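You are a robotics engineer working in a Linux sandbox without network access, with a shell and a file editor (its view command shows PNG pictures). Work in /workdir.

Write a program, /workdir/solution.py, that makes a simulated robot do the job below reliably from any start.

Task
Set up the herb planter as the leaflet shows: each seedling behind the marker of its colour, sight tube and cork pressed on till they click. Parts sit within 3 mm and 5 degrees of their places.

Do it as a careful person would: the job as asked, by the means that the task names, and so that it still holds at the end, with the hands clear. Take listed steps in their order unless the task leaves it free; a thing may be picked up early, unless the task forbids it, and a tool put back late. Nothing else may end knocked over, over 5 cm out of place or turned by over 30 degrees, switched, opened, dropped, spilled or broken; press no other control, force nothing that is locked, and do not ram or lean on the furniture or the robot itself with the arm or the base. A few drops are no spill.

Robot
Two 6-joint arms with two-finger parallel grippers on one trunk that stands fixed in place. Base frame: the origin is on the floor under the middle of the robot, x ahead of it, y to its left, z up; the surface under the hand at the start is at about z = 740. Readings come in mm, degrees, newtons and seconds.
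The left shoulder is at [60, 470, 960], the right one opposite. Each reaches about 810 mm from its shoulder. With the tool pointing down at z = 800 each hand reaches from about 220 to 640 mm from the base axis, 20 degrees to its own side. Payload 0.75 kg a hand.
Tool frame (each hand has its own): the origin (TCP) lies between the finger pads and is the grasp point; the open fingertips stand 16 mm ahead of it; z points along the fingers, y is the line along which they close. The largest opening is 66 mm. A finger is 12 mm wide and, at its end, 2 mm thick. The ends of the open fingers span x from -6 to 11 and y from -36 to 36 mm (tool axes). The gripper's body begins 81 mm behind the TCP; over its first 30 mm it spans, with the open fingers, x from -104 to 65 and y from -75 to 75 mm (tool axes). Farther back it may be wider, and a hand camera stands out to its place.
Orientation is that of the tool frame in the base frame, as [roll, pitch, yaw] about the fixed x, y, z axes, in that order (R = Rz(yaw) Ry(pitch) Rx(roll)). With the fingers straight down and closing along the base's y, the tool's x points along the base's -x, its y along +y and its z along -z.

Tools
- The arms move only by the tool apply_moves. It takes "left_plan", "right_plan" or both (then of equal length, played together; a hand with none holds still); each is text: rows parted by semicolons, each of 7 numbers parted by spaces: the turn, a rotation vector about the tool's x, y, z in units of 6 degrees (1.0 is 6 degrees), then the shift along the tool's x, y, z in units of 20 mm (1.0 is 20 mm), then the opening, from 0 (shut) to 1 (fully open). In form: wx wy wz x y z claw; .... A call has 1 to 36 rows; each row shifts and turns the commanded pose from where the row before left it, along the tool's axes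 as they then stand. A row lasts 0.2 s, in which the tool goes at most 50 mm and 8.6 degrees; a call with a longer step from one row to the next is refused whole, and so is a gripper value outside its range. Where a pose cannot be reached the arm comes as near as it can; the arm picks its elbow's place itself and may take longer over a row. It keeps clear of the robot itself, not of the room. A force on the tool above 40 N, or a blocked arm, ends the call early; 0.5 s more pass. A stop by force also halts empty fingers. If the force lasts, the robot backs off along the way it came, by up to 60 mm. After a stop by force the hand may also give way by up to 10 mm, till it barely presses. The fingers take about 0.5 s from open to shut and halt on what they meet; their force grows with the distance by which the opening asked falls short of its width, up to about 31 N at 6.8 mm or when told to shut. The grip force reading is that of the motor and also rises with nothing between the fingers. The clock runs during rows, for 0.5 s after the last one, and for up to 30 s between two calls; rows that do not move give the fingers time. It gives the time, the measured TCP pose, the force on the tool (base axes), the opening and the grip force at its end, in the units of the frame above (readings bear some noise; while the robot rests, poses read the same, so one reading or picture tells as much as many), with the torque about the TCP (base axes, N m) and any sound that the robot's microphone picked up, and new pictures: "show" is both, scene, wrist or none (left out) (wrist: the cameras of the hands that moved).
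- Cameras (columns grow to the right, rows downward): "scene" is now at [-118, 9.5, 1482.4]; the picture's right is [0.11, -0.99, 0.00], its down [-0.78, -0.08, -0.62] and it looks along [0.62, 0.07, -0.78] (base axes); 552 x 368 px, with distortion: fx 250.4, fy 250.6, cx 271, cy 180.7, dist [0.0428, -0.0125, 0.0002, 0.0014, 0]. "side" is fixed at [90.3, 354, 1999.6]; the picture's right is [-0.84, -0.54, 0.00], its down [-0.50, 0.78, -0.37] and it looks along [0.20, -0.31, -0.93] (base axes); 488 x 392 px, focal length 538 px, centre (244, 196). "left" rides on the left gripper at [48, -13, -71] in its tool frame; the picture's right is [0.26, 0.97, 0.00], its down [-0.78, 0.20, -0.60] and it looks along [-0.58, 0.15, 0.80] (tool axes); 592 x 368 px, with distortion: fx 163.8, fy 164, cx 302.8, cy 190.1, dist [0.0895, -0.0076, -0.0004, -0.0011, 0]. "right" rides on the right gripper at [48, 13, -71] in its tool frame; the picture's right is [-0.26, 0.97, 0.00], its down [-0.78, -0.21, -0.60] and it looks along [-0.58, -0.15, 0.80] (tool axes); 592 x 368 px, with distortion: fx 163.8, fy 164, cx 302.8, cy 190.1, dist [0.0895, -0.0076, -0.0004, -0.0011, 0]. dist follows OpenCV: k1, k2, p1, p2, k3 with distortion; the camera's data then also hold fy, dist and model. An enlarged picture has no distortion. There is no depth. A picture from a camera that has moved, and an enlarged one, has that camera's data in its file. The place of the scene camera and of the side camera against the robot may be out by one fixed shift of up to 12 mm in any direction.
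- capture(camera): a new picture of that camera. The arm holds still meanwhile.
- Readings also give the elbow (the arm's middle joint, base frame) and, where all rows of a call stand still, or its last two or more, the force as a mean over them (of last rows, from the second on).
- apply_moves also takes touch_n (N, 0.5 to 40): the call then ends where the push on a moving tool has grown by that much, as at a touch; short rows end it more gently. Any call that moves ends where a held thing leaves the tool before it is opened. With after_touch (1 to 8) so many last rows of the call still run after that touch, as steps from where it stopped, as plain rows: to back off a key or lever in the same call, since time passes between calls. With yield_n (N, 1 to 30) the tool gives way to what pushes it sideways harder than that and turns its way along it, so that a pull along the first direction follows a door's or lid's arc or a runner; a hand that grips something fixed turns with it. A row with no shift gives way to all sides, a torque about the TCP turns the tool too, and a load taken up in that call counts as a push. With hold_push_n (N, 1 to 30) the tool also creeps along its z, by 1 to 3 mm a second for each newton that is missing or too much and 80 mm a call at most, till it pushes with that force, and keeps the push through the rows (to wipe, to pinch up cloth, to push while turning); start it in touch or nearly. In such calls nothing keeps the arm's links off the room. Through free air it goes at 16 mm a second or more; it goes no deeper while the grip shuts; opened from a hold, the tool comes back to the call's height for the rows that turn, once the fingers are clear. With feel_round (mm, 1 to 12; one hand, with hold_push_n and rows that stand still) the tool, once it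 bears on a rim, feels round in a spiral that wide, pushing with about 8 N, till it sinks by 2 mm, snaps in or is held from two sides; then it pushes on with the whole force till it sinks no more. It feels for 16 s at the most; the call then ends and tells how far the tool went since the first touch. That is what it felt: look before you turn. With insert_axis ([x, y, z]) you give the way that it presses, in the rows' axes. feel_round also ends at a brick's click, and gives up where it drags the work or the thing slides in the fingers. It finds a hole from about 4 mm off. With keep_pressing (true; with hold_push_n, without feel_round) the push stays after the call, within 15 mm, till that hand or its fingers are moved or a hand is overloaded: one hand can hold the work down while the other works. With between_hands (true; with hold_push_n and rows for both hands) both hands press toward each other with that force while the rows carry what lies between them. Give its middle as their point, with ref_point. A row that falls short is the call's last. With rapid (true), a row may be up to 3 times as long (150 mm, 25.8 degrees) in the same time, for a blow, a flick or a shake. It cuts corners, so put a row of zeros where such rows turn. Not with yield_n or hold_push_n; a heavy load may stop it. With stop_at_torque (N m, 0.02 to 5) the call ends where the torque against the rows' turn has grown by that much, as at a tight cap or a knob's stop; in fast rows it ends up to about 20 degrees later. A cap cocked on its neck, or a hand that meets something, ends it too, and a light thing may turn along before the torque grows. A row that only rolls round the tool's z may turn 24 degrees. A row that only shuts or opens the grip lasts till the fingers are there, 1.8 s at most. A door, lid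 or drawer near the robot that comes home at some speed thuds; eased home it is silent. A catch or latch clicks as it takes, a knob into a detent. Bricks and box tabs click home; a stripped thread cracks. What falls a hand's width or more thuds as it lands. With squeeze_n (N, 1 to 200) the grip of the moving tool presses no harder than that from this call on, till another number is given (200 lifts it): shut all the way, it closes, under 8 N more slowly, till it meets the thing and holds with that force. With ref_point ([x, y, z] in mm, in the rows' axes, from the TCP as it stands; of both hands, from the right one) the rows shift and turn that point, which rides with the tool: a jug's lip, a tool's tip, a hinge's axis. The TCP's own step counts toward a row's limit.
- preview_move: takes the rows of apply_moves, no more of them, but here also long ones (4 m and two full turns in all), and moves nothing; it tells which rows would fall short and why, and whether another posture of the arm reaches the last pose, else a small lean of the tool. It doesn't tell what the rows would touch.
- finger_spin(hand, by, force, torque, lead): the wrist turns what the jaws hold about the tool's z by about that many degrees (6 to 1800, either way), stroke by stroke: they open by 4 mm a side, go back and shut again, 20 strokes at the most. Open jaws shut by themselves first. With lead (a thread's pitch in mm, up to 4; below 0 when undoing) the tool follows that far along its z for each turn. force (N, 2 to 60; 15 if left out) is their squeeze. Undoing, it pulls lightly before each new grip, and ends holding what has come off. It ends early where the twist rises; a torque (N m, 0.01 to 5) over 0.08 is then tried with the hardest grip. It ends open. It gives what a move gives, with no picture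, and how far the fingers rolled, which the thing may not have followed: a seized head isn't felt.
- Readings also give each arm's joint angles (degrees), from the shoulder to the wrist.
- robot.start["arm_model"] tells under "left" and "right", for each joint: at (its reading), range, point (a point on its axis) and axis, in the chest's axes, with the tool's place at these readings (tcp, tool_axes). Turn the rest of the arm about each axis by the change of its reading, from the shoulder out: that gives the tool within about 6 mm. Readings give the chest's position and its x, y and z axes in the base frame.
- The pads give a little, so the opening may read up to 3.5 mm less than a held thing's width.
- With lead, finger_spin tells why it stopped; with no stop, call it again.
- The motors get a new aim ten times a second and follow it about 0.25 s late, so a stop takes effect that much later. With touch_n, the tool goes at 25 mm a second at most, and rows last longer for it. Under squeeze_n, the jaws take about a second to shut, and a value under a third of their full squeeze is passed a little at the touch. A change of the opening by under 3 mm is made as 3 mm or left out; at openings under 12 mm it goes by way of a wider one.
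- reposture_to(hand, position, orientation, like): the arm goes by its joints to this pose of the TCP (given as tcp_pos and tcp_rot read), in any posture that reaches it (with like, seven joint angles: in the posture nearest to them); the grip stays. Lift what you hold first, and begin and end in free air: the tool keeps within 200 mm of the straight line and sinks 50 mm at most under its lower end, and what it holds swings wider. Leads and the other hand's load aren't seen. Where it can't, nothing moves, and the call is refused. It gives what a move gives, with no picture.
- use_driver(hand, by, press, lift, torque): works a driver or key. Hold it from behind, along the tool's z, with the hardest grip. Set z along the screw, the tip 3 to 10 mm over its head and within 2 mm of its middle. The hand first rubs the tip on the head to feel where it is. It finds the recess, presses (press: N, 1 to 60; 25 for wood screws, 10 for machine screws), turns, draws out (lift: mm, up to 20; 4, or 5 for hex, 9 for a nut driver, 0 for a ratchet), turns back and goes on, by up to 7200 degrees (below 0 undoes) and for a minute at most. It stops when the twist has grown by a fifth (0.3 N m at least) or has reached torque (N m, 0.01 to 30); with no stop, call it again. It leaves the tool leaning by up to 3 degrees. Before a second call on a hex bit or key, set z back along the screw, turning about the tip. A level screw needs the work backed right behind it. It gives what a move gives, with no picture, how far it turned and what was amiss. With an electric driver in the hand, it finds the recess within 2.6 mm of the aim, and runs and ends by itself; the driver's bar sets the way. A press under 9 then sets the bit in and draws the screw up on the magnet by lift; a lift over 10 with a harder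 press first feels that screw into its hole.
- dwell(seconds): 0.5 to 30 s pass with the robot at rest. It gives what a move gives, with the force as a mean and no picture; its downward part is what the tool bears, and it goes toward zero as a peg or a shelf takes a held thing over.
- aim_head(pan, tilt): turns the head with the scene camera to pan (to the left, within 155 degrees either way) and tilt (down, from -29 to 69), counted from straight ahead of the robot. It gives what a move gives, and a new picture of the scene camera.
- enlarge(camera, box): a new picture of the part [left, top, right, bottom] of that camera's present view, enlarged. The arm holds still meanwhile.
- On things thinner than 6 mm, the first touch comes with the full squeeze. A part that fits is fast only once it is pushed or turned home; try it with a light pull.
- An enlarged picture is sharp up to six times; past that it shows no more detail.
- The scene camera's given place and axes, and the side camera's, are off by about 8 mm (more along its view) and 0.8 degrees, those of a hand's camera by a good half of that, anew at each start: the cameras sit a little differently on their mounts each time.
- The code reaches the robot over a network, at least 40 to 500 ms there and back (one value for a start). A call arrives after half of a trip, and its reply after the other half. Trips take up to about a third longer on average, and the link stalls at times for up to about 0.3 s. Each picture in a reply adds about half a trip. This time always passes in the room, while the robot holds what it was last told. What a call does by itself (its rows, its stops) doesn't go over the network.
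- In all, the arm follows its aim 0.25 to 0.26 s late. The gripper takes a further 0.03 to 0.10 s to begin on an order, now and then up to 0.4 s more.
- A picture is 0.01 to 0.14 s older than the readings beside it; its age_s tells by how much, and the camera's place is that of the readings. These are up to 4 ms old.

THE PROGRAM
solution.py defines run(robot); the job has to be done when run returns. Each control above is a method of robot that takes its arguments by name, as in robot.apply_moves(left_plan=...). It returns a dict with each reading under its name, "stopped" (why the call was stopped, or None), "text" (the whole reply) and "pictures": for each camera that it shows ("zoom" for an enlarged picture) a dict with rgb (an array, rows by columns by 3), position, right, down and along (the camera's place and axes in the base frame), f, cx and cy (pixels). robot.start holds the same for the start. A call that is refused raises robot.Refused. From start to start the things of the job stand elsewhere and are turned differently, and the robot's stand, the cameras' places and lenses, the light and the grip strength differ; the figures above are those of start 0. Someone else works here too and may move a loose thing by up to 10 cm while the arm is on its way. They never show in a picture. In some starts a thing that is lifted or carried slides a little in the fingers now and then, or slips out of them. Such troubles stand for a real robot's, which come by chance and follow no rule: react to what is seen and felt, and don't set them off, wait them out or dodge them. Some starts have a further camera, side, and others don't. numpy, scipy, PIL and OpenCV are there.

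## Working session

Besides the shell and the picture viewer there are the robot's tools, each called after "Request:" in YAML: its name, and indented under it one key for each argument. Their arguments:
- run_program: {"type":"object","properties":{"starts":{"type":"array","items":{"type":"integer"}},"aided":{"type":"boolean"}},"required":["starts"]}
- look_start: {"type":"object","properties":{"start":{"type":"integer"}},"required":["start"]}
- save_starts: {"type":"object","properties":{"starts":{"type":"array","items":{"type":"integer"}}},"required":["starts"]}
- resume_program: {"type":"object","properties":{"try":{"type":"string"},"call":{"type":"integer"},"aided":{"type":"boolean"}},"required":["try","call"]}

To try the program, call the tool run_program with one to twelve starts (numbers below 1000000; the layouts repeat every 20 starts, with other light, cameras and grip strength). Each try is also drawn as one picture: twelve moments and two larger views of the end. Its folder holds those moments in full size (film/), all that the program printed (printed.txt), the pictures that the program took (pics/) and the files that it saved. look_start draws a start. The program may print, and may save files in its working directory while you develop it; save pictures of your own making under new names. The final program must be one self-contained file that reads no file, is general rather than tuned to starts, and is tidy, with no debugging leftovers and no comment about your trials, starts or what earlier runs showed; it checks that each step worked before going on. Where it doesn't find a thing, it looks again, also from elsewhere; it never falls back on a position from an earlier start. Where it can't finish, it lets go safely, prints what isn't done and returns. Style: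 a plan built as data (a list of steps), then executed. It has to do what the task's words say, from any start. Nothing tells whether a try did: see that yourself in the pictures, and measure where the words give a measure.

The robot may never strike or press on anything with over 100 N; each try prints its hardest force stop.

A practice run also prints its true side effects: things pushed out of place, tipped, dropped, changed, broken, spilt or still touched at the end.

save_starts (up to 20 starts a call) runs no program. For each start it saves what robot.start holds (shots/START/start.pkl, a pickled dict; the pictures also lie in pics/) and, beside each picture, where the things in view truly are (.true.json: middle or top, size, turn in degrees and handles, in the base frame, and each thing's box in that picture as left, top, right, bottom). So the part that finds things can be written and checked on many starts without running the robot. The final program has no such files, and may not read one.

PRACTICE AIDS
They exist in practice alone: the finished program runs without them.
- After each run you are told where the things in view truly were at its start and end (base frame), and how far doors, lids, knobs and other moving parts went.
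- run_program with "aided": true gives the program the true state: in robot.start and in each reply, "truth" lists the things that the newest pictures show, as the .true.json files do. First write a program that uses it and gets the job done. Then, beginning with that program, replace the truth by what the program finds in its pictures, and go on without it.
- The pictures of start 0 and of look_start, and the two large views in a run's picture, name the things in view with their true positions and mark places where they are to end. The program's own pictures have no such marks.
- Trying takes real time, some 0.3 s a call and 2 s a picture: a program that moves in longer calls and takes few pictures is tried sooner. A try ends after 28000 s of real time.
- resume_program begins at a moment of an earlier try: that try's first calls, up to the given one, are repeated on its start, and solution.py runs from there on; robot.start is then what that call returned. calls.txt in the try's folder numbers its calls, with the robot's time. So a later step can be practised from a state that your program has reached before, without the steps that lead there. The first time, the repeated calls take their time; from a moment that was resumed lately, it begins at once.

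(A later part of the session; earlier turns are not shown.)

Request:
run_program:
  starts: [160,163,166,168,170,171,174,161]
  aided: true

```text
start 160: the program ran to its end; ended at 726 s after 516 calls; force stops 0; side effects: none; picture: runs/030_start160/film.png
truly, at the start (base frame, mm): level float middle [390.0, 195.0, 785.0], turned -90.0 degrees; bamboo deck middle [394.0, -5.0, 763.0], turned -90.0 degrees; slotted plant pot middle [305.0, 190.0, 771.0], turned -90.0 degrees; basil seedling middle [305.0, -123.0, 790.0], turned -90.0 degrees; basil marker middle [530.0, -210.0, 779.0], turned -90.0 degrees; slotted plant pot middle [305.0, 107.0, 771.0], turned -90.0 degrees; chives seedling middle [305.0, -193.0, 797.0], turned -90.0 degrees; chives marker middle [390.0, -210.0, 779.0], turned -90.0 degrees; slotted plant pot middle [305.0, 24.0, 771.0], turned -90.0 degrees; parsley seedling middle [305.0, -53.0, 787.0], turned -90.0 degrees; parsley marker middle [460.0, -210.0, 779.0], turned -90.0 degrees; clear sight tube middle [535.0, 195.0, 774.0], turned -90.0 degrees; cork stopper middle [465.0, 197.0, 765.0], turned -90.0 degrees; potting board middle [430.0, -5.0, 754.0], turned -90.0 degrees; blue planter trough middle [503.0, -5.0, 777.0], turned -90.0 degrees; knurled gland nut middle [333.0, -325.0, 747.0], turned -90.0 degrees
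truly, at the end (base frame, mm): level float middle [510.0, 117.0, 792.0], turned -90.0 degrees; bamboo deck middle [509.0, -5.0, 807.0], turned -90.0 degrees; slotted plant pot middle [511.0, 62.0, 821.0], turned -60.0 degrees; basil seedling middle [305.0, -123.0, 790.0], turned -90.0 degrees; basil marker middle [508.0, -31.0, 814.0], turned -97.0 degrees; slotted plant pot middle [305.0, 107.0, 771.0], turned -90.0 degrees; chives seedling middle [305.0, -193.0, 797.0], turned -90.0 degrees; chives marker middle [465.0, -6.0, 807.0], turned -89.0 degrees; slotted plant pot middle [305.0, 24.0, 771.0], turned -90.0 degrees; parsley seedling middle [305.0, -53.0, 787.0], turned -90.0 degrees; parsley marker middle [465.0, -76.0, 807.0], turned -90.0 degrees; clear sight tube middle [509.0, 118.0, 835.0], turned -91.0 degrees; cork stopper middle [509.0, -128.0, 813.0], turned -83.0 degrees; knurled gland nut middle [333.0, -325.0, 747.0], turned -90.0 degrees; knurled gland nut middle [402.0, -325.0, 747.0], turned -90.0 degrees; green index cap middle [312.0, -502.0, 747.0], turned -90.0 degrees

start 163: the program ran to its end; ended at 1584 s after 859 calls; force stops 1, the hardest at 40 N; side effects: none; picture: runs/030_start163/film.png
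truly, at the start (base frame, mm): level float middle [390.0, 145.0, 785.0], turned -90.0 degrees; bamboo deck middle [394.0, -55.0, 763.0], turned -90.0 degrees; slotted plant pot middle [305.0, 140.0, 771.0], turned -90.0 degrees; basil seedling middle [305.0, -173.0, 790.0], turned -90.0 degrees; basil marker middle [530.0, -260.0, 779.0], turned -90.0 degrees; slotted plant pot middle [305.0, 57.0, 771.0], turned -90.0 degrees; chives seedling middle [305.0, -243.0, 797.0], turned -90.0 degrees; chives marker middle [390.0, -260.0, 779.0], turned -90.0 degrees; slotted plant pot middle [305.0, -26.0, 771.0], turned -90.0 degrees; parsley seedling middle [305.0, -103.0, 787.0], turned -90.0 degrees; parsley marker middle [460.0, -260.0, 779.0], turned -90.0 degrees; clear sight tube middle [535.0, 145.0, 774.0], turned -90.0 degrees; cork stopper middle [465.0, 147.0, 765.0], turned -90.0 degrees; potting board middle [430.0, -55.0, 754.0], turned -90.0 degrees; blue planter trough middle [503.0, -55.0, 777.0], turned -90.0 degrees; knurled gland nut middle [402.0, -375.0, 747.0], turned -90.0 degrees
truly, at the end (base frame, mm): level float middle [511.0, 68.0, 792.0], turned -83.0 degrees; bamboo deck middle [510.0, -56.0, 807.0], turned -90.0 degrees; slotted plant pot middle [511.0, 14.0, 805.0], turned -136.0 degrees; basil seedling middle [512.0, 14.0, 828.0], turned -95.0 degrees; basil marker middle [467.0, 15.0, 807.0], turned -90.0 degrees; slotted plant pot middle [511.0, -55.0, 805.0], turned -111.0 degrees; chives seedling middle [512.0, -55.0, 835.0], turned -46.0 degrees; chives marker middle [216.0, -371.0, 742.0], turned 140.0 degrees; slotted plant pot middle [511.0, -126.0, 805.0], turned -90.0 degrees; parsley seedling middle [512.0, -125.0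, 825.0], turned -106.0 degrees; parsley marker middle [467.0, -124.0, 807.0], turned -89.0 degrees; clear sight tube middle [511.0, 67.0, 835.0], turned -92.0 degrees; cork stopper middle [510.0, -179.0, 813.0], turned -138.0 degrees; knurled gland nut middle [333.0, -375.0, 747.0], turned -90.0 degrees; knurled gland nut middle [402.0, -375.0, 747.0], turned -90.0 degrees; green index cap middle [312.0, -552.0, 747.0], turned -90.0 degrees

start 166: the program ran to its end; ended at 2115 s after 1223 calls; force stops 0; side effects: none; picture: runs/030_start166/film.png
truly, at the start (base frame, mm): level float middle [490.0, 245.0, 785.0], turned -90.0 degrees; bamboo deck middle [494.0, 45.0, 763.0], turned -90.0 degrees; slotted plant pot middle [405.0, 240.0, 771.0], turned -90.0 degrees; basil seedling middle [405.0, -73.0, 790.0], turned -90.0 degrees; basil marker middle [630.0, -160.0, 779.0], turned -90.0 degrees; slotted plant pot middle [405.0, 157.0, 771.0], turned -90.0 degrees; chives seedling middle [405.0, -143.0, 797.0], turned -90.0 degrees; chives marker middle [490.0, -160.0, 779.0], turned -90.0 degrees; slotted plant pot middle [405.0, 74.0, 771.0], turned -90.0 degrees; parsley seedling middle [405.0, -3.0, 787.0], turned -90.0 degrees; parsley marker middle [560.0, -160.0, 779.0], turned -90.0 degrees; clear sight tube middle [635.0, 245.0, 774.0], turned -90.0 degrees; cork stopper middle [565.0, 247.0, 765.0], turned -90.0 degrees; knurled gland nut middle [433.0, -275.0, 747.0], turned -90.0 degrees; knurled gland nut middle [502.0, -275.0, 747.0], turned -90.0 degrees; potting board middle [530.0, 45.0, 754.0], turned -90.0 degrees
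truly, at the end (base frame, mm): level float middle [614.0, 176.0, 792.0], turned -89.0 degrees; bamboo deck middle [615.0, 52.0, 807.0], turned -90.0 degrees; slotted plant pot middle [615.0, 122.0, 805.0], turned -44.0 degrees; basil seedling middle [615.0, 122.0, 828.0], turned -97.0 degrees; basil marker middle [570.0, 122.0, 807.0], turned -90.0 degrees; slotted plant pot middle [615.0, 51.0, 805.0], turned -43.0 degrees; chives seedling middle [615.0, 51.0, 835.0], turned -67.0 degrees; chives marker middle [533.0, 62.0, 754.0], turned -173.0 degrees; slotted plant pot middle [615.0, -19.0, 805.0], turned -135.0 degrees; parsley seedling middle [615.0, -19.0, 825.0], turned -45.0 degrees; parsley marker middle [571.0, -18.0, 807.0], turned -88.0 degrees; clear sight tube middle [614.0, 175.0, 835.0], turned -90.0 degrees; cork stopper middle [615.0, -71.0, 813.0], turned -161.0 degrees; green index cap middle [412.0, -452.0, 747.0], turned -90.0 degrees; knurled gland nut middle [433.0, -275.0, 747.0], turned -90.0 degrees; red index cap middle [412.0, -512.0, 747.0], turned -90.0 degrees

start 168: the program ran to its end; ended at 1056 s after 729 calls; force stops 0; side effects: none; picture: runs/030_start168/film.png
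truly, at the start (base frame, mm): level float middle [440.0, 145.0, 785.0], turned -90.0 degrees; bamboo deck middle [444.0, -55.0, 763.0], turned -90.0 degrees; slotted plant pot middle [355.0, 140.0, 771.0], turned -90.0 degrees; basil seedling middle [355.0, -173.0, 790.0], turned -90.0 degrees; basil marker middle [580.0, -260.0, 779.0], turned -90.0 degrees; slotted plant pot middle [355.0, 57.0, 771.0], turned -90.0 degrees; chives seedling middle [355.0, -243.0, 797.0], turned -90.0 degrees; chives marker middle [440.0, -260.0, 779.0], turned -90.0 degrees; slotted plant pot middle [355.0, -26.0, 771.0], turned -90.0 degrees; parsley seedling middle [355.0, -103.0, 787.0], turned -90.0 degrees; parsley marker middle [510.0, -260.0, 779.0], turned -90.0 degrees; clear sight tube middle [585.0, 145.0, 774.0], turned -90.0 degrees; cork stopper middle [515.0, 147.0, 765.0], turned -90.0 degrees; potting board middle [480.0, -55.0, 754.0], turned -90.0 degrees; breakfast tray middle [488.0, 344.0, 756.0], turned -90.0 degrees; knurled gland nut middle [383.0, -375.0, 747.0], turned -90.0 degrees
truly, at the end (base frame, mm): level float middle [309.0, 409.0, 763.0], turned -56.0 degrees; bamboo deck middle [561.0, -55.0, 807.0], turned -90.0 degrees; slotted plant pot middle [562.0, 15.0, 805.0], turned -106.0 degrees; basil seedling middle [562.0, 15.0, 828.0], turned -90.0 degrees; basil marker middle [618.0, -401.0, 755.0], turned 118.0 degrees; slotted plant pot middle [561.0, -55.0, 805.0], turned -117.0 degrees; chives seedling middle [561.0, -55.0, 835.0], turned -34.0 degrees; chives marker middle [516.0, -55.0, 807.0], turned -89.0 degrees; slotted plant pot middle [562.0, -125.0, 805.0], turned -103.0 degrees; parsley seedling middle [562.0, -125.0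, 825.0], turned -104.0 degrees; parsley marker middle [516.0, -125.0, 807.0], turned -90.0 degrees; clear sight tube middle [561.0, 68.0, 835.0], turned -97.0 degrees; cork stopper middle [561.0, -178.0, 813.0], turned -128.0 degrees; knurled gland nut middle [383.0, -375.0, 747.0], turned -90.0 degrees; knurled gland nut middle [452.0, -375.0, 747.0], turned -90.0 degrees; green index cap middle [362.0, -552.0, 747.0], turned -90.0 degrees

start 170: the program ran to its end; ended at 1164 s after 585 calls; force stops 0; side effects: none; picture: runs/030_start170/film.png
truly, at the start (base frame, mm): level float middle [440.0, 245.0, 785.0], turned -90.0 degrees; bamboo deck middle [444.0, 45.0, 763.0], turned -90.0 degrees; slotted plant pot middle [355.0, 240.0, 771.0], turned -90.0 degrees; basil seedling middle [355.0, -73.0, 790.0], turned -90.0 degrees; basil marker middle [580.0, -160.0, 779.0], turned -90.0 degrees; slotted plant pot middle [355.0, 157.0, 771.0], turned -90.0 degrees; chives seedling middle [355.0, -143.0, 797.0], turned -90.0 degrees; chives marker middle [440.0, -160.0, 779.0], turned -90.0 degrees; slotted plant pot middle [355.0, 74.0, 771.0], turned -90.0 degrees; parsley seedling middle [355.0, -3.0, 787.0], turned -90.0 degrees; parsley marker middle [510.0, -160.0, 779.0], turned -90.0 degrees; clear sight tube middle [585.0, 245.0, 774.0], turned -90.0 degrees; cork stopper middle [515.0, 247.0, 765.0], turned -90.0 degrees; potting board middle [480.0, 45.0, 754.0], turned -90.0 degrees; blue planter trough middle [553.0, 45.0, 777.0], turned -90.0 degrees; knurled gland nut middle [383.0, -275.0, 747.0], turned -90.0 degrees
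truly, at the end (base frame, mm): level float middle [560.0, 167.0, 792.0], turned -90.0 degrees; bamboo deck middle [559.0, 45.0, 807.0], turned -90.0 degrees; slotted plant pot middle [560.0, 115.0, 805.0], turned -62.0 degrees; basil seedling middle [560.0, 115.0, 828.0], turned 5.0 degrees; basil marker middle [516.0, 114.0, 807.0], turned -92.0 degrees; slotted plant pot middle [559.0, 45.0, 805.0], turned -45.0 degrees; chives seedling middle [355.0, -143.0, 797.0], turned -90.0 degrees; chives marker middle [440.0, -160.0, 779.0], turned -90.0 degrees; slotted plant pot middle [355.0, 74.0, 771.0], turned -90.0 degrees; parsley seedling middle [355.0, -3.0, 787.0], turned -90.0 degrees; parsley marker middle [518.0, -66.0, 767.0], turned -90.0 degrees; clear sight tube middle [559.0, 168.0, 835.0], turned -100.0 degrees; cork stopper middle [559.0, -78.0, 813.0], turned 94.0 degrees; green index cap middle [362.0, -452.0, 747.0], turned -90.0 degrees; red index cap middle [362.0, -512.0, 747.0], turned -90.0 degrees; knurled gland nut middle [383.0, -275.0, 747.0], turned -90.0 degrees

start 171: the program ran to its end; ended at 1338 s after 869 calls; force stops 0; side effects: none; picture: runs/030_start171/film.png
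truly, at the start (base frame, mm): level float middle [440.0, 195.0, 785.0], turned -90.0 degrees; bamboo deck middle [444.0, -5.0, 763.0], turned -90.0 degrees; slotted plant pot middle [355.0, 190.0, 771.0], turned -90.0 degrees; basil seedling middle [355.0, -123.0, 790.0], turned -90.0 degrees; basil marker middle [580.0, -210.0, 779.0], turned -90.0 degrees; slotted plant pot middle [355.0, 107.0, 771.0], turned -90.0 degrees; chives seedling middle [355.0, -193.0, 797.0], turned -90.0 degrees; chives marker middle [440.0, -210.0, 779.0], turned -90.0 degrees; slotted plant pot middle [355.0, 24.0, 771.0], turned -90.0 degrees; parsley seedling middle [355.0, -53.0, 787.0], turned -90.0 degrees; parsley marker middle [510.0, -210.0, 779.0], turned -90.0 degrees; clear sight tube middle [585.0, 195.0, 774.0], turned -90.0 degrees; cork stopper middle [515.0, 197.0, 765.0], turned -90.0 degrees; potting board middle [480.0, -5.0, 754.0], turned -90.0 degrees; blue planter trough middle [553.0, -5.0, 777.0], turned -90.0 degrees; breakfast tray middle [488.0, 394.0, 756.0], turned -90.0 degrees
truly, at the end (base frame, mm): level float middle [560.0, 118.0, 792.0], turned -101.0 degrees; bamboo deck middle [560.0, -5.0, 807.0], turned -90.0 degrees; slotted plant pot middle [561.0, 65.0, 805.0], turned -71.0 degrees; basil seedling middle [561.0, 65.0, 828.0], turned 109.0 degrees; basil marker middle [608.0, -190.0, 766.0], turned -39.0 degrees; slotted plant pot middle [560.0, -6.0, 805.0], turned -129.0 degrees; chives seedling middle [560.0, -6.0, 835.0], turned -45.0 degrees; chives marker middle [515.0, -6.0, 807.0], turned -89.0 degrees; slotted plant pot middle [560.0, -75.0, 805.0], turned -110.0 degrees; parsley seedling middle [561.0, -75.0, 825.0],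 turned -115.0 degrees; parsley marker middle [515.0, -76.0, 807.0], turned -90.0 degrees; clear sight tube middle [560.0, 118.0, 835.0], turned -99.0 degrees; cork stopper middle [560.0, -128.0, 813.0], turned -176.0 degrees; knurled gland nut middle [383.0, -325.0, 747.0], turned -90.0 degrees; green index cap middle [362.0, -502.0, 747.0], turned -90.0 degrees; knurled gland nut middle [452.0, -325.0, 747.0], turned -90.0 degrees

start 174: the program ran to its end; ended at 1538 s after 863 calls; force stops 0; side effects: none; picture: runs/030_start174/film.png
truly, at the start (base frame, mm): level float middle [390.0, 95.0, 785.0], turned -90.0 degrees; bamboo deck middle [394.0, -105.0, 763.0], turned -90.0 degrees; slotted plant pot middle [305.0, 90.0, 771.0], turned -90.0 degrees; basil seedling middle [305.0, -223.0, 790.0], turned -90.0 degrees; basil marker middle [530.0, -310.0, 779.0], turned -90.0 degrees; slotted plant pot middle [305.0, 7.0, 771.0], turned -90.0 degrees; chives seedling middle [305.0, -293.0, 797.0], turned -90.0 degrees; chives marker middle [390.0, -310.0, 779.0], turned -90.0 degrees; slotted plant pot middle [305.0, -76.0, 771.0], turned -90.0 degrees; parsley seedling middle [305.0, -153.0, 787.0], turned -90.0 degrees; parsley marker middle [460.0, -310.0, 779.0], turned -90.0 degrees; clear sight tube middle [535.0, 95.0, 774.0], turned -90.0 degrees; cork stopper middle [465.0, 97.0, 765.0], turned -90.0 degrees; potting board middle [430.0, -105.0, 754.0], turned -90.0 degrees; blue planter trough middle [503.0, -105.0, 777.0], turned -90.0 degrees; breakfast tray middle [438.0, 294.0, 756.0], turned -90.0 degrees
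truly, at the end (base frame, mm): level float middle [510.0, 18.0, 792.0], turned -103.0 degrees; bamboo deck middle [510.0, -104.0, 807.0], turned -90.0 degrees; slotted plant pot middle [510.0, -33.0, 805.0], turned -75.0 degrees; basil seedling middle [509.0, -33.0, 828.0], turned -28.0 degrees; basil marker middle [515.0, -272.0, 760.0], turned -67.0 degrees; slotted plant pot middle [510.0, -103.0, 805.0], turned -83.0 degrees; chives seedling middle [510.0, -104.0, 835.0], turned -104.0 degrees; chives marker middle [465.0, -105.0, 807.0], turned -90.0 degrees; slotted plant pot middle [511.0, -173.0, 805.0], turned -98.0 degrees; parsley seedling middle [511.0, -173.0, 825.0], turned 88.0 degrees; parsley marker middle [465.0, -174.0, 807.0], turned -90.0 degrees; clear sight tube middle [510.0, 19.0, 835.0], turned -176.0 degrees; cork stopper middle [513.0, -225.0, 819.0], turned -36.0 degrees; knurled gland nut middle [333.0, -425.0, 747.0], turned -90.0 degrees; knurled gland nut middle [402.0, -425.0, 747.0], turned -90.0 degrees; knurled gland nut middle [471.0, -425.0, 747.0], turned -90.0 degrees

start 161: the program ran to its end; ended at 1118 s after 647 calls; force stops 0; side effects: none; picture: runs/030_start161/film.png
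truly, at the start (base frame, mm): level float middle [390.0, 195.0, 785.0], turned -90.0 degrees; bamboo deck middle [394.0, -5.0, 763.0], turned -90.0 degrees; slotted plant pot middle [305.0, 190.0, 771.0], turned -90.0 degrees; basil seedling middle [305.0, -123.0, 790.0], turned -90.0 degrees; basil marker middle [530.0, -210.0, 779.0], turned -90.0 degrees; slotted plant pot middle [305.0, 107.0, 771.0], turned -90.0 degrees; chives seedling middle [305.0, -193.0, 797.0], turned -90.0 degrees; chives marker middle [390.0, -210.0, 779.0], turned -90.0 degrees; slotted plant pot middle [305.0, 24.0, 771.0], turned -90.0 degrees; parsley seedling middle [305.0, -53.0, 787.0], turned -90.0 degrees; parsley marker middle [460.0, -210.0, 779.0], turned -90.0 degrees; clear sight tube middle [535.0, 195.0, 774.0], turned -90.0 degrees; cork stopper middle [465.0, 197.0, 765.0], turned -90.0 degrees; potting board middle [430.0, -5.0, 754.0], turned -90.0 degrees; knurled gland nut middle [333.0, -325.0, 747.0], turned -90.0 degrees; blue planter trough middle [503.0, -5.0, 777.0], turned -90.0 degrees
truly, at the end (base frame, mm): level float middle [510.0, 118.0, 792.0], turned -90.0 degrees; bamboo deck middle [509.0, -6.0, 807.0], turned -90.0 degrees; slotted plant pot middle [510.0, -75.0, 805.0], turned -91.0 degrees; basil seedling middle [305.0, -123.0, 790.0], turned -90.0 degrees; basil marker middle [466.0, 65.0, 807.0], turned -90.0 degrees; slotted plant pot middle [510.0, -5.0, 805.0], turned -110.0 degrees; chives seedling middle [510.0, -4.0, 835.0], turned -135.0 degrees; chives marker middle [466.0, -5.0, 807.0], turned -90.0 degrees; slotted plant pot middle [305.0, 24.0, 771.0], turned -90.0 degrees; parsley seedling middle [511.0, -75.0, 825.0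], turned -114.0 degrees; parsley marker middle [442.0, -73.0, 754.0], turned -92.0 degrees; clear sight tube middle [509.0, 117.0, 835.0], turned -99.0 degrees; cork stopper middle [509.0, -129.0, 813.0], turned -175.0 degrees; knurled gland nut middle [333.0, -325.0, 747.0], turned -90.0 degrees; green index cap middle [312.0, -502.0, 747.0], turned -90.0 degrees; knurled gland nut middle [402.0, -325.0, 747.0], turned -90.0 degrees
```

```bash
cd /workdir && cat dev/opt.json && wc -l src/*.py && ls runs | tail -30 && cat dev/tr && cat dev/lg && cat dev/build.sh
```

```text
{"drops":4}
   88 src/10_base.py
  164 src/20_shapes.py
  165 src/25_kit.py
  383 src/30_vision.py
   62 src/40_chain.py
  230 src/45_bench.py
  274 src/50_hand.py
  223 src/55_reach.py
  346 src/60_job.py
 1935 total
027_start106
027_start108
027_start110
027_start114
028_start123
028_start126
028_start128
028_start130
028_start131
028_start134
029_start140
029_start141
029_start142
029_start143
029_start144
029_start145
029_start147
029_start149
029_start152
029_start156
029_start158
029_start159
030_start160
030_start161
030_start163
030_start166
030_start168
030_start170
030_start171
030_start174
#!/bin/bash
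# troubles of runs
for d in /workdir/runs/$1; do echo "== $(basename $d)"; grep -v "^#[0-9]* \+\(fit\|off\|line_up\|sink\|push\|shut\|FETCH\|PUT\|PRESS\|calib\)" $d/dev.txt | grep -v "\] -\?[0-9.]* [0-9]* \[\|heard: snap" | sed -E 's/ +/ /g' | cut -c1-${W:-170} | awk '{k=$0; sub(/#[0-9]+/,"",k); if (c[k]++<1) print}' | head -${N:-14}; done
#!/bin/bash
# lg RUN FROM TO : compact log
f=$(ls /workdir/runs/$1/dev.txt 2>/dev/null || echo /workdir/runs/$1/printed.txt)
awk -v a=${2:-0} -v b=${3:-99999} '{ if (match($0,/#[0-9]+/)) n=substr($0,RSTART+1,RLENGTH-1)+0; if (n>=a && n<=b) print }' $f | sed -E 's/ +/ /g; s/\[ /[/g; s/-0\. /0 /g; s/-0\.\]/0]/g; s/([0-9])\. /\1 /g; s/([0-9])\. ?\]/\1]/g; s/ \]/]/g' | cut -c1-${W:-190}
#!/bin/bash
cd /workdir
python3 - "$@" <<'P'
import glob,sys
s='\n\n\n'.join(open(f).read().strip('\n') for f in sorted(glob.glob('src/*.py')))+'\n'
if 'final' not in sys.argv: s+=open('dev/wrap.py').read()
open('solution.py','w').write(s);compile(s,'s','exec');print(len(s.split('\n')),'lines')
P
```

```bash
cd /workdir && cat src/10_base.py src/20_shapes.py src/25_kit.py
```

```text
"""Sets up the herb planter: float, deck, sight tube, cork, pots, seedlings and markers.

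The head camera maps the kit by fitting models of the parts to the edges in its pictures. Each
hand is then steered by its own camera, which sees the held part and its place at once.
Lengths are in mm, angles in degrees unless a name says otherwise, poses are 4 x 4 matrices.
"""
from dataclasses import dataclass, replace
from itertools import chain, product
from operator import itemgetter

import cv2
import numpy as np
from scipy.spatial import ConvexHull
from scipy.spatial.transform import Rotation

UP = np.array([0.0, 0.0, 1.0])
FIRST = itemgetter(0)


class Trouble(Exception):
    """A step did not go as planned."""


# ---------------------------------------------------------------------------------- poses

def turn(vector):
    """The rotation matrix of a rotation vector."""
    return cv2.Rodrigues(np.radians(np.asarray(vector, float)))[0]


def turn_of(matrix):
    """The rotation vector of a rotation matrix."""
    return np.degrees(Rotation.from_matrix(matrix).as_rotvec())


def pose(place=(0, 0, 0), axes=None):
    out = np.eye(4)
    out[:3, 3] = place
    if axes is not None:
        out[:3, :3] = axes
    return out


def upright(place, yaw=0.0):
    return pose(place, turn([0, 0, yaw]))


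def inverse(frame):
    return np.linalg.inv(frame)


def carry(frame, points):
    return np.asarray(points, float) @ frame[:3, :3].T + frame[:3, 3]


def nudged(frame, step):
    """The frame shifted by step[:3] and turned about its own origin by step[3:], in outer axes."""
    return pose(frame[:3, 3] + step[:3], turn(step[3:]) @ frame[:3, :3])


def step_between(start, end):
    return np.r_[end[:3, 3] - start[:3, 3], turn_of(end[:3, :3] @ start[:3, :3].T)]


def raised(frame, height):
    return pose(frame[:3, 3] + height * UP, frame[:3, :3])


def yaw_of(frame):
    return np.degrees(np.arctan2(frame[1, 0] - frame[0, 1], frame[0, 0] + frame[1, 1]))


def lean_of(frame):
    return np.degrees(np.arccos(np.clip(frame[2, 2], -1, 1)))


def fallen(frame):
    return lean_of(frame) > 30


def norm(vector):
    return float(np.linalg.norm(vector))


def unit(vectors):
    return vectors / np.maximum(np.linalg.norm(vectors, axis=-1, keepdims=True), 1e-9)


# ---------------------------------------------------------------------------------- shapes

COLOURS = {
    'board': (205, 180, 155), 'blue': (52, 78, 128), 'bamboo': (196, 128, 64),
    'clay': (200, 86, 58), 'walnut': (135, 84, 50), 'cork': (205, 148, 92),
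    'red': (225, 48, 40), 'white': (225, 200, 185), 'glass': (150, 150, 148),
    'purple': (100, 44, 105), 'yellow': (200, 148, 30), 'orange': (205, 80, 26),
    'soil': (84, 60, 48), 'ink': (40, 38, 34),
    'table': (205, 160, 122), 'unknown': (128, 128, 128),
}
STUFF = {name: index for index, name in enumerate(COLOURS)}


def tones(rgb):
    """Logarithmic colour, in which light and colour cast are mere offsets."""
    return np.log(np.asarray(rgb, np.float32) + 12.0)


def tint(tone):
    return tone - tone.mean(axis=-1, keepdims=True)


TONES = tones(list(COLOURS.values()))
GLOSS = np.array([name in ('blue', 'purple', 'yellow', 'orange', 'red') for name in COLOURS])


class Shape:
    """The surfaces of a thing, to trace rays and gaps, and the edges that pictures show of it."""

    def __init__(self):
        self.bands, self.blocks, self.limbs, self.curves = [], [], [], []
        self.corners = np.zeros((0, 3))

    def lathe(self, stuff, profile, rings=(), limbs=(), at=(0, 0)):
        """A turned surface; rings and limbs number the profile's points and spans that show."""
        for index, ((r0, z0), (r1, z1)) in enumerate(zip(profile, profile[1:])):
            self.bands.append((*at, r0, z0, r1, z1, STUFF[stuff]))
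            if index in limbs:
                self.limbs.append((*at, r0, z0, r1, z1))
        for index in rings:
            self.ring(*profile[index], at)
        radius, heights = max(r for r, _ in profile), [z for _, z in profile]
        self._extend([at[0] - radius, at[1] - radius, min(heights)],
                     [at[0] + radius, at[1] + radius, max(heights)])
        return self

    def hull(self, stuff, points, holes=()):
        """A convex solid, with upright holes (x, y, radius) through it."""
        planes = np.unique(np.round(ConvexHull(points).equations, 6), axis=0)
        self.blocks.append((planes, STUFF[stuff], holes))
        self._extend(*points)
        return self

    def box(self, stuff, xs, ys, zs, holes=()):
        return self.hull(stuff, [(x, y, z) for x in xs for y in ys for z in zs], holes)

    def ring(self, radius, height, at=(0, 0)):
        angle = np.linspace(0, 2 * np.pi, max(24, int(radius * 8)), endpoint=False)
        cos, sin = np.cos(angle), np.sin(angle)
        self.curves.append((np.c_[at[0] + radius * cos, at[1] + radius * sin, 0 * cos + height],
                            np.c_[-sin, cos, 0 * cos]))
        return self

    def line(self, start, end, trim=0.7):
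        self.curves.append(self._line(start, end, trim))
        return self

    def frame(self, xs, ys, height, trim=0.7):
        """The four edges of a level rectangle."""
        for x in xs:
            self.line((x, ys[0], height), (x, ys[1], height), trim)
        for y in ys:
            self.line((xs[0], y, height), (xs[1], y, height), trim)
        return self

    @staticmethod
    def _line(start, end, trim):
        start, end = np.array(start, float), np.array(end, float)
        length, way = norm(end - start), unit(end - start)
        run = np.linspace(trim, length - trim, max(3, int(length / 0.8)))
        return start + run[:, None] * way, np.tile(way, (len(run), 1))

    def _extend(self, *points):
        self.corners = np.vstack([self.corners, points])
        self.low, self.high = self.corners.min(axis=0), self.corners.max(axis=0)
        self.middle = (self.low + self.high) / 2

    def edges(self, eye):
        """Points and tangents of each edge, with the outlines of round faces as seen from eye."""
        curves = list(self.curves)
        for x, y, r0, z0, r1, z1 in self.limbs:
            reach = max(np.hypot(eye[0] - x, eye[1] - y), 1e-6)
            cos = (r0 + (r1 - r0) * (eye[2] - z0) / (z1 - z0)) / reach
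            for sign in (1, -1) if abs(cos) < 0.97 else ():
                angle = np.arctan2(eye[1] - y, eye[0] - x) + sign * np.arccos(cos)
                curves.append(self._line(*[(x + r * np.cos(angle), y + r * np.sin(angle), z)
                                           for r, z in ((r0, z0), (r1, z1))], 0.7))
        return curves

    def cloud(self):
        """Some points of the shape's edges."""
        return np.vstack([points[::8] for points, _ in self.curves])

    def resting(self, pitch, yaw=0.0):
        """The pose in which the shape, pitched over, lies on the level round the origin."""
        axes = turn(yaw * UP) @ turn([0, pitch, 0])
        foot = (self.cloud() @ axes[2]).min() if pitch else 0
        return pose((*-axes[:2] @ self.middle, -foot), axes)

    def clearance(self, points):
        """A lower bound of each point's distance from the shape, with its hollows filled."""
        gaps = [(points @ planes[:, :3].T + planes[:, 3]).max(axis=1)
                for planes, _, _ in self.blocks]
        for x, y, r0, z0, r1, z1, _ in self.bands:
            gaps.append(np.maximum(np.hypot(points[:, 0] - x, points[:, 1] - y) - max(r0, r1),
                                   np.abs(points[:, 2] - (z0 + z1) / 2) - abs(z1 - z0) / 2))
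        return np.min(gaps, axis=0)

    def trace(self, eye, rays):
        """For each unit ray from eye: the distance to the first surface, its stuff and normal."""
        depth, stuff = np.full(len(rays), np.inf), np.full(len(rays), -1)
        normal = np.zeros((len(rays), 3))
        rays = np.where(np.abs(rays) < 1e-9, 1e-9, rays)
        ends = np.stack([(self.low - 0.1 - eye) / rays, (self.high + 0.1 - eye) / rays])
        near = np.flatnonzero(ends.max(axis=0).min(axis=1) > ends.min(axis=0).max(axis=1).clip(0))
        if not len(near):
            return depth, stuff, normal
        rays = rays[near]

        def hit(t, valid, kind, facing):
            valid = valid & (t > 0) & (t < depth[near])
            depth[near[valid]], stuff[near[valid]] = t[valid], kind
            normal[near[valid]] = np.broadcast_to(facing, rays.shape)[valid]

        for x, y, r0, z0, r1, z1, kind in self.bands:
            flat = eye[:2] - (x, y)
            if z0 == z1:
                t = (z0 - eye[2]) / rays[:, 2]
                radius = np.linalg.norm(flat + t[:, None] * rays[:, :2], axis=1)
                hit(t, (radius - r0) * (radius - r1) <= 0, kind, UP)
                continue
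            slope = (r1 - r0) / (z1 - z0)
            r_eye, r_ray = r0 + slope * (eye[2] - z0), slope * rays[:, 2]
            a = (rays[:, :2] ** 2).sum(axis=1) - r_ray ** 2 + 1e-12
            b = rays[:, :2] @ flat - r_eye * r_ray
            square = b * b - a * (flat @ flat - r_eye ** 2)
            for sign in (1, -1):
                t = (sign * np.sqrt(square.clip(0)) - b) / a
                z = eye[2] + t * rays[:, 2]
                out = np.c_[unit(flat + t[:, None] * rays[:, :2]), 0 * t - slope]
                hit(t, (square > 0) & ((z - z0) * (z - z1) <= 0), kind, unit(out))
        for planes, kind, holes in self.blocks:
            slant = rays @ planes[:, :3].T + 1e-12
            t = -(planes[:, :3] @ eye + planes[:, 3]) / slant
            entries = np.where(slant < 0, t, -np.inf)
            entry = entries.max(axis=1)
            valid = entry < np.where(slant > 0, t, np.inf).min(axis=1)
            for x, y, radius in holes:
                valid &= np.linalg.norm(eye[:2] + entry[:, None] * rays[:, :2] - (x, y),
                                        axis=1) > radius
            hit(entry, valid, kind, planes[entries.argmax(axis=1), :3])
        return depth, stuff, normal


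# ---------------------------------------------------------------------------------- the kit

TABLE = 740.0
BOARD = np.array([170.0, 235.0, 12.0])
PITCH = 70.0
WELL, FILLER, POCKET = (0.0, 123.3), (0.0, -123.3), -44.6
HERBS = {'basil': ('purple', 77), 'chives': ('yellow', 90), 'parsley': ('orange', 70)}


def board_shape():
    """The potting board, with the rack for the markers and the stand for the float."""
    xs, ys, rack = (-BOARD[0], BOARD[0]), (-BOARD[1], BOARD[1]), ((-60, 120), (-223, -187.3))
    shape = Shape().box('board', xs, ys, (-BOARD[2], 0)).frame(xs, ys, 0, 12)
    shape.box('walnut', *rack, (0, 16)).frame(*rack, 16, 4).frame(*rack, 0, 4)
    return shape.lathe('walnut', [(17.8, 0), (17.8, 12.3), (11.3, 12.3), (11.3, 0)], (0, 1, 2),
                       at=(-40, 200))


def trough_shape():
    shape = Shape().box('blue', (-31, 31), (-146, 146), (0, 4))
    for sign in (1, -1):
        shape.box('blue', (sign * 30.7, sign * 36.8), (-150, 150), (0, 51))
        shape.box('blue', (-35, 35), (sign * 146.3, sign * 152.3), (0, 51))
        shape.box('blue', (sign * 26.5, sign * 30.7), (-146.3, 146.3), (0, 44))
        shape.box('blue', (-31, 31), (sign * 141.3, sign * 146.3), (0, 44))
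    for height in (0, 51):
        shape.frame((-36.8, 36.8), (-152.3, 152.3), height, 8)
    shape.frame((-30.7, 30.7), (-146.3, 146.3), 51).frame((-26.5, 26.5), (-141.3, 141.3), 44)
    shape.lathe('blue', [(14.7, 4), (14.7, 30.3), (11.8, 30.3), (11.8, 4)], (1, 2), at=WELL)
    rims = [((-50.9, -36.8), 11.8, 22), ((-50.9, -36.8), 11.8, 46), ((-47.5, -41.7), 7, 46),
            ((-47.5, -41.7), 7, 22)]
    for y in (PITCH, 0, -PITCH):
        corners = np.array([[(xs[end], y + sign * half, z) for xs, half, z in rims]
                            for end, sign in ((0, -1), (0, 1), (1, 1), (1, -1), (0, -1))])
        for start, end, shown in zip(corners, corners[1:], ((0, 1, 2), (1, 2), (2,), (1, 2))):
            shape.hull('blue', [*start, *end])
            for rim in shown:
                shape.line(start[rim], end[rim])
    return shape


def deck_shape():
    holes = [(0, y, 21.6) for y in (PITCH, 0, -PITCH)] + [(*FILLER, 11.75)]
    shape = Shape().box('bamboo', (-30, 30), (-145, 145), (0, 15), holes)
    for height in (0, 15):
        shape.frame((-30, 30), (-145, 145), height, 4)
    for x, y, radius in holes:
        shape.lathe('bamboo', [(radius, 0), (radius, 15)], (0, 1), at=(x, y))
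    return shape.lathe('bamboo', [(8.4, 15), (8.4, 21), (7.5, 23), (5.6, 23), (5.6, 0)], (1, 3),
                       at=WELL)


def float_shape():
    shape = Shape().lathe('white', [(0, 0), (10, 0), (10, 17), (3.8, 20)], (2,), (1,))
    return shape.lathe('red', [(3.8, 20), (3.8, 63), (2.5, 65.3), (0, 66)], (0,), (0,))


def tube_shape():
    shape = Shape().lathe('glass', [(12.85, 0.4), (12.85, 43.8), (11, 45), (0, 45)], (0, 1), (0,))
    for stuff, height in (('ink', 12.1), ('blue', 34.1)):
        shape.lathe(stuff, [(12.95, height), (12.95, height + 1.2)], (0, 1))
    return shape


def cork_shape():
    return Shape().lathe('cork', [(0, 0), (10.7, 0.3), (11.7, 11.8), (16, 11.8), (16, 24),
                                  (15, 25.5), (0, 26)], (1, 3, 5), (1, 3))


def pot_shape():
    return Shape().lathe('clay', [(0, 0), (18.2, 0.3), (21, 26.3), (26, 26.3), (26, 38),
                                  (17.2, 37.6), (15, 4), (0, 4)], (1, 3, 4, 5), (1, 3))


def seedling_shape(colour, height):
    shape = Shape().lathe(colour, [(0, 0), (14.3, 0.5), (16.1, 20), (16.8, 49), (15.3, 50)],
                          (1, 4), (1, 2))
    shape.lathe('soil', [(15.3, 50), (0, 50)])
    return shape.lathe('unknown', [(6, 50), (16, 65), (16, height), (0, height)])


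def marker_shape(colour):
    half, shape = [(4.5, 0), (6, 3), (6, 30), (18, 32), (18, 54)], Shape()
    for piece in (half[:3], half[2:]):
        shape.hull(colour, [(x, sign * y, z) for x in (-2, 2) for sign in (1, -1) for y, z in piece])
    outline = half + [(-y, z) for y, z in half[::-1]] + half[:1]
    for x, (start, end) in product((-2, 2), zip(outline, outline[1:])):
        shape.line((x, *start), (x, *end))
    return shape


@dataclass(eq=False)
class Kind:
    """A sort of part and how to hold it.

    The fingertips reach down to the height low, and lean by tilt at the most. Each of the holds is
    (y, width): where along the part they close and how wide it is there. A part that is not round
    may be gripped awry by the headings. falls are the pitches at which it may lie when it has been
    dropped. floor is the half size and the height of a face on which other parts may land.
    """
    shape: Shape
    low: float = 0.0
    holds: tuple = ()
    squeeze: float = 200.0
    tilt: int = 45
    round: bool = False
    headings: tuple = (0,)
    falls: tuple = ()
    floor: tuple = None
    sockets: tuple = ()
    colour: str = None


KINDS = {
    'trough': Kind(trough_shape(), floor=(30, 146, 4)),
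    'board': Kind(board_shape(), floor=(*BOARD[:2], 0)),
    'deck': Kind(deck_shape(), 8.5, ((PITCH / 2, 28), (-PITCH / 2, 28), (118, 54), (-118, 54)),
                 tilt=30, floor=(30, 145, 15)),
    'pot': Kind(pot_shape(), 29.5, ((0, 52),), 14, round=True, falls=(73, 180)),
    **{f'{herb} seedling': Kind(seedling_shape(colour, height), 38.5, ((0, 33),), 14, round=True,
                                falls=(87,), colour=colour)
       for herb, (colour, height) in HERBS.items()},
    **{f'{herb} marker': Kind(marker_shape(colour), 37, ((0, 36),), tilt=70,
                              headings=(-15, -10, -5, 0, 5, 10, 15), falls=(90,),
                              sockets=((-40, -205), (30, -205), (100, -205)), colour=colour)
       for herb, (colour, _) in HERBS.items()},
    'float': Kind(float_shape(), 50, ((0, 7),), 14, round=True, falls=(90,), sockets=((-40, 200),)),
    'tube': Kind(tube_shape(), 22, ((0, 26),), round=True, falls=(90, 180)),
    'cork': Kind(cork_shape(), 16.5, ((0, 32),), round=True, falls=(90, 180)),
}


@dataclass(eq=False)
class Step:
    """One step of the leaflet: a part of this kind goes to the place at, in the frame of base.

    clear is the height over that seat at which the part is free of the base. Each of the gates is
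    (height, depth, slant): there the part meets an opening, and it is in once it has sunk by that
    depth. A long part is slanted, so that its end (that far from its middle) goes in first. sights
    are points of the base to look at, where the part hides its place.
    """
    name: str
    kind: str
    base: str
    at: tuple
    clear: float
    gates: tuple = ()
    end: float = 0.0
    sights: tuple = ()
    clicks: bool = False


ROW = (('basil', PITCH), ('chives', 0.0), ('parsley', -PITCH))
PLAN = [
    Step('float', 'float', 'trough', (*WELL, 7), 44, ((23.5, 6, 0),)),
    Step('deck', 'deck', 'trough', (0, 0, 44), 30, ((29, 6, 0), (7, 4.5, 2)), end=145,
         sights=((-40, PITCH, 50), (-40, -PITCH, 50))),
    Step('sight tube', 'tube', 'deck', (*WELL, 16.5), 14, ((6.5, 4, 0),), clicks=True),
    Step('cork', 'cork', 'deck', (*FILLER, 4), 11, ((11, 5, 0),), clicks=True),
    *[Step(f'{herb} pot', 'pot', 'deck', (0, y, -10.3), 26, ((25.5, 6, 0),)) for herb, y in ROW],
    *[Step(f'{herb} seedling', f'{herb} seedling', f'{herb} pot', (0, 0, 4.5), 34, ((33, 6, 0),))
      for herb, _ in sorted(ROW, key=lambda entry: HERBS[entry[0]][1])],
    *[Step(f'{herb} marker', f'{herb} marker', 'trough', (POCKET, y, 28), 18, ((18, 8, 0),))
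      for herb, y in ROW],
]
```

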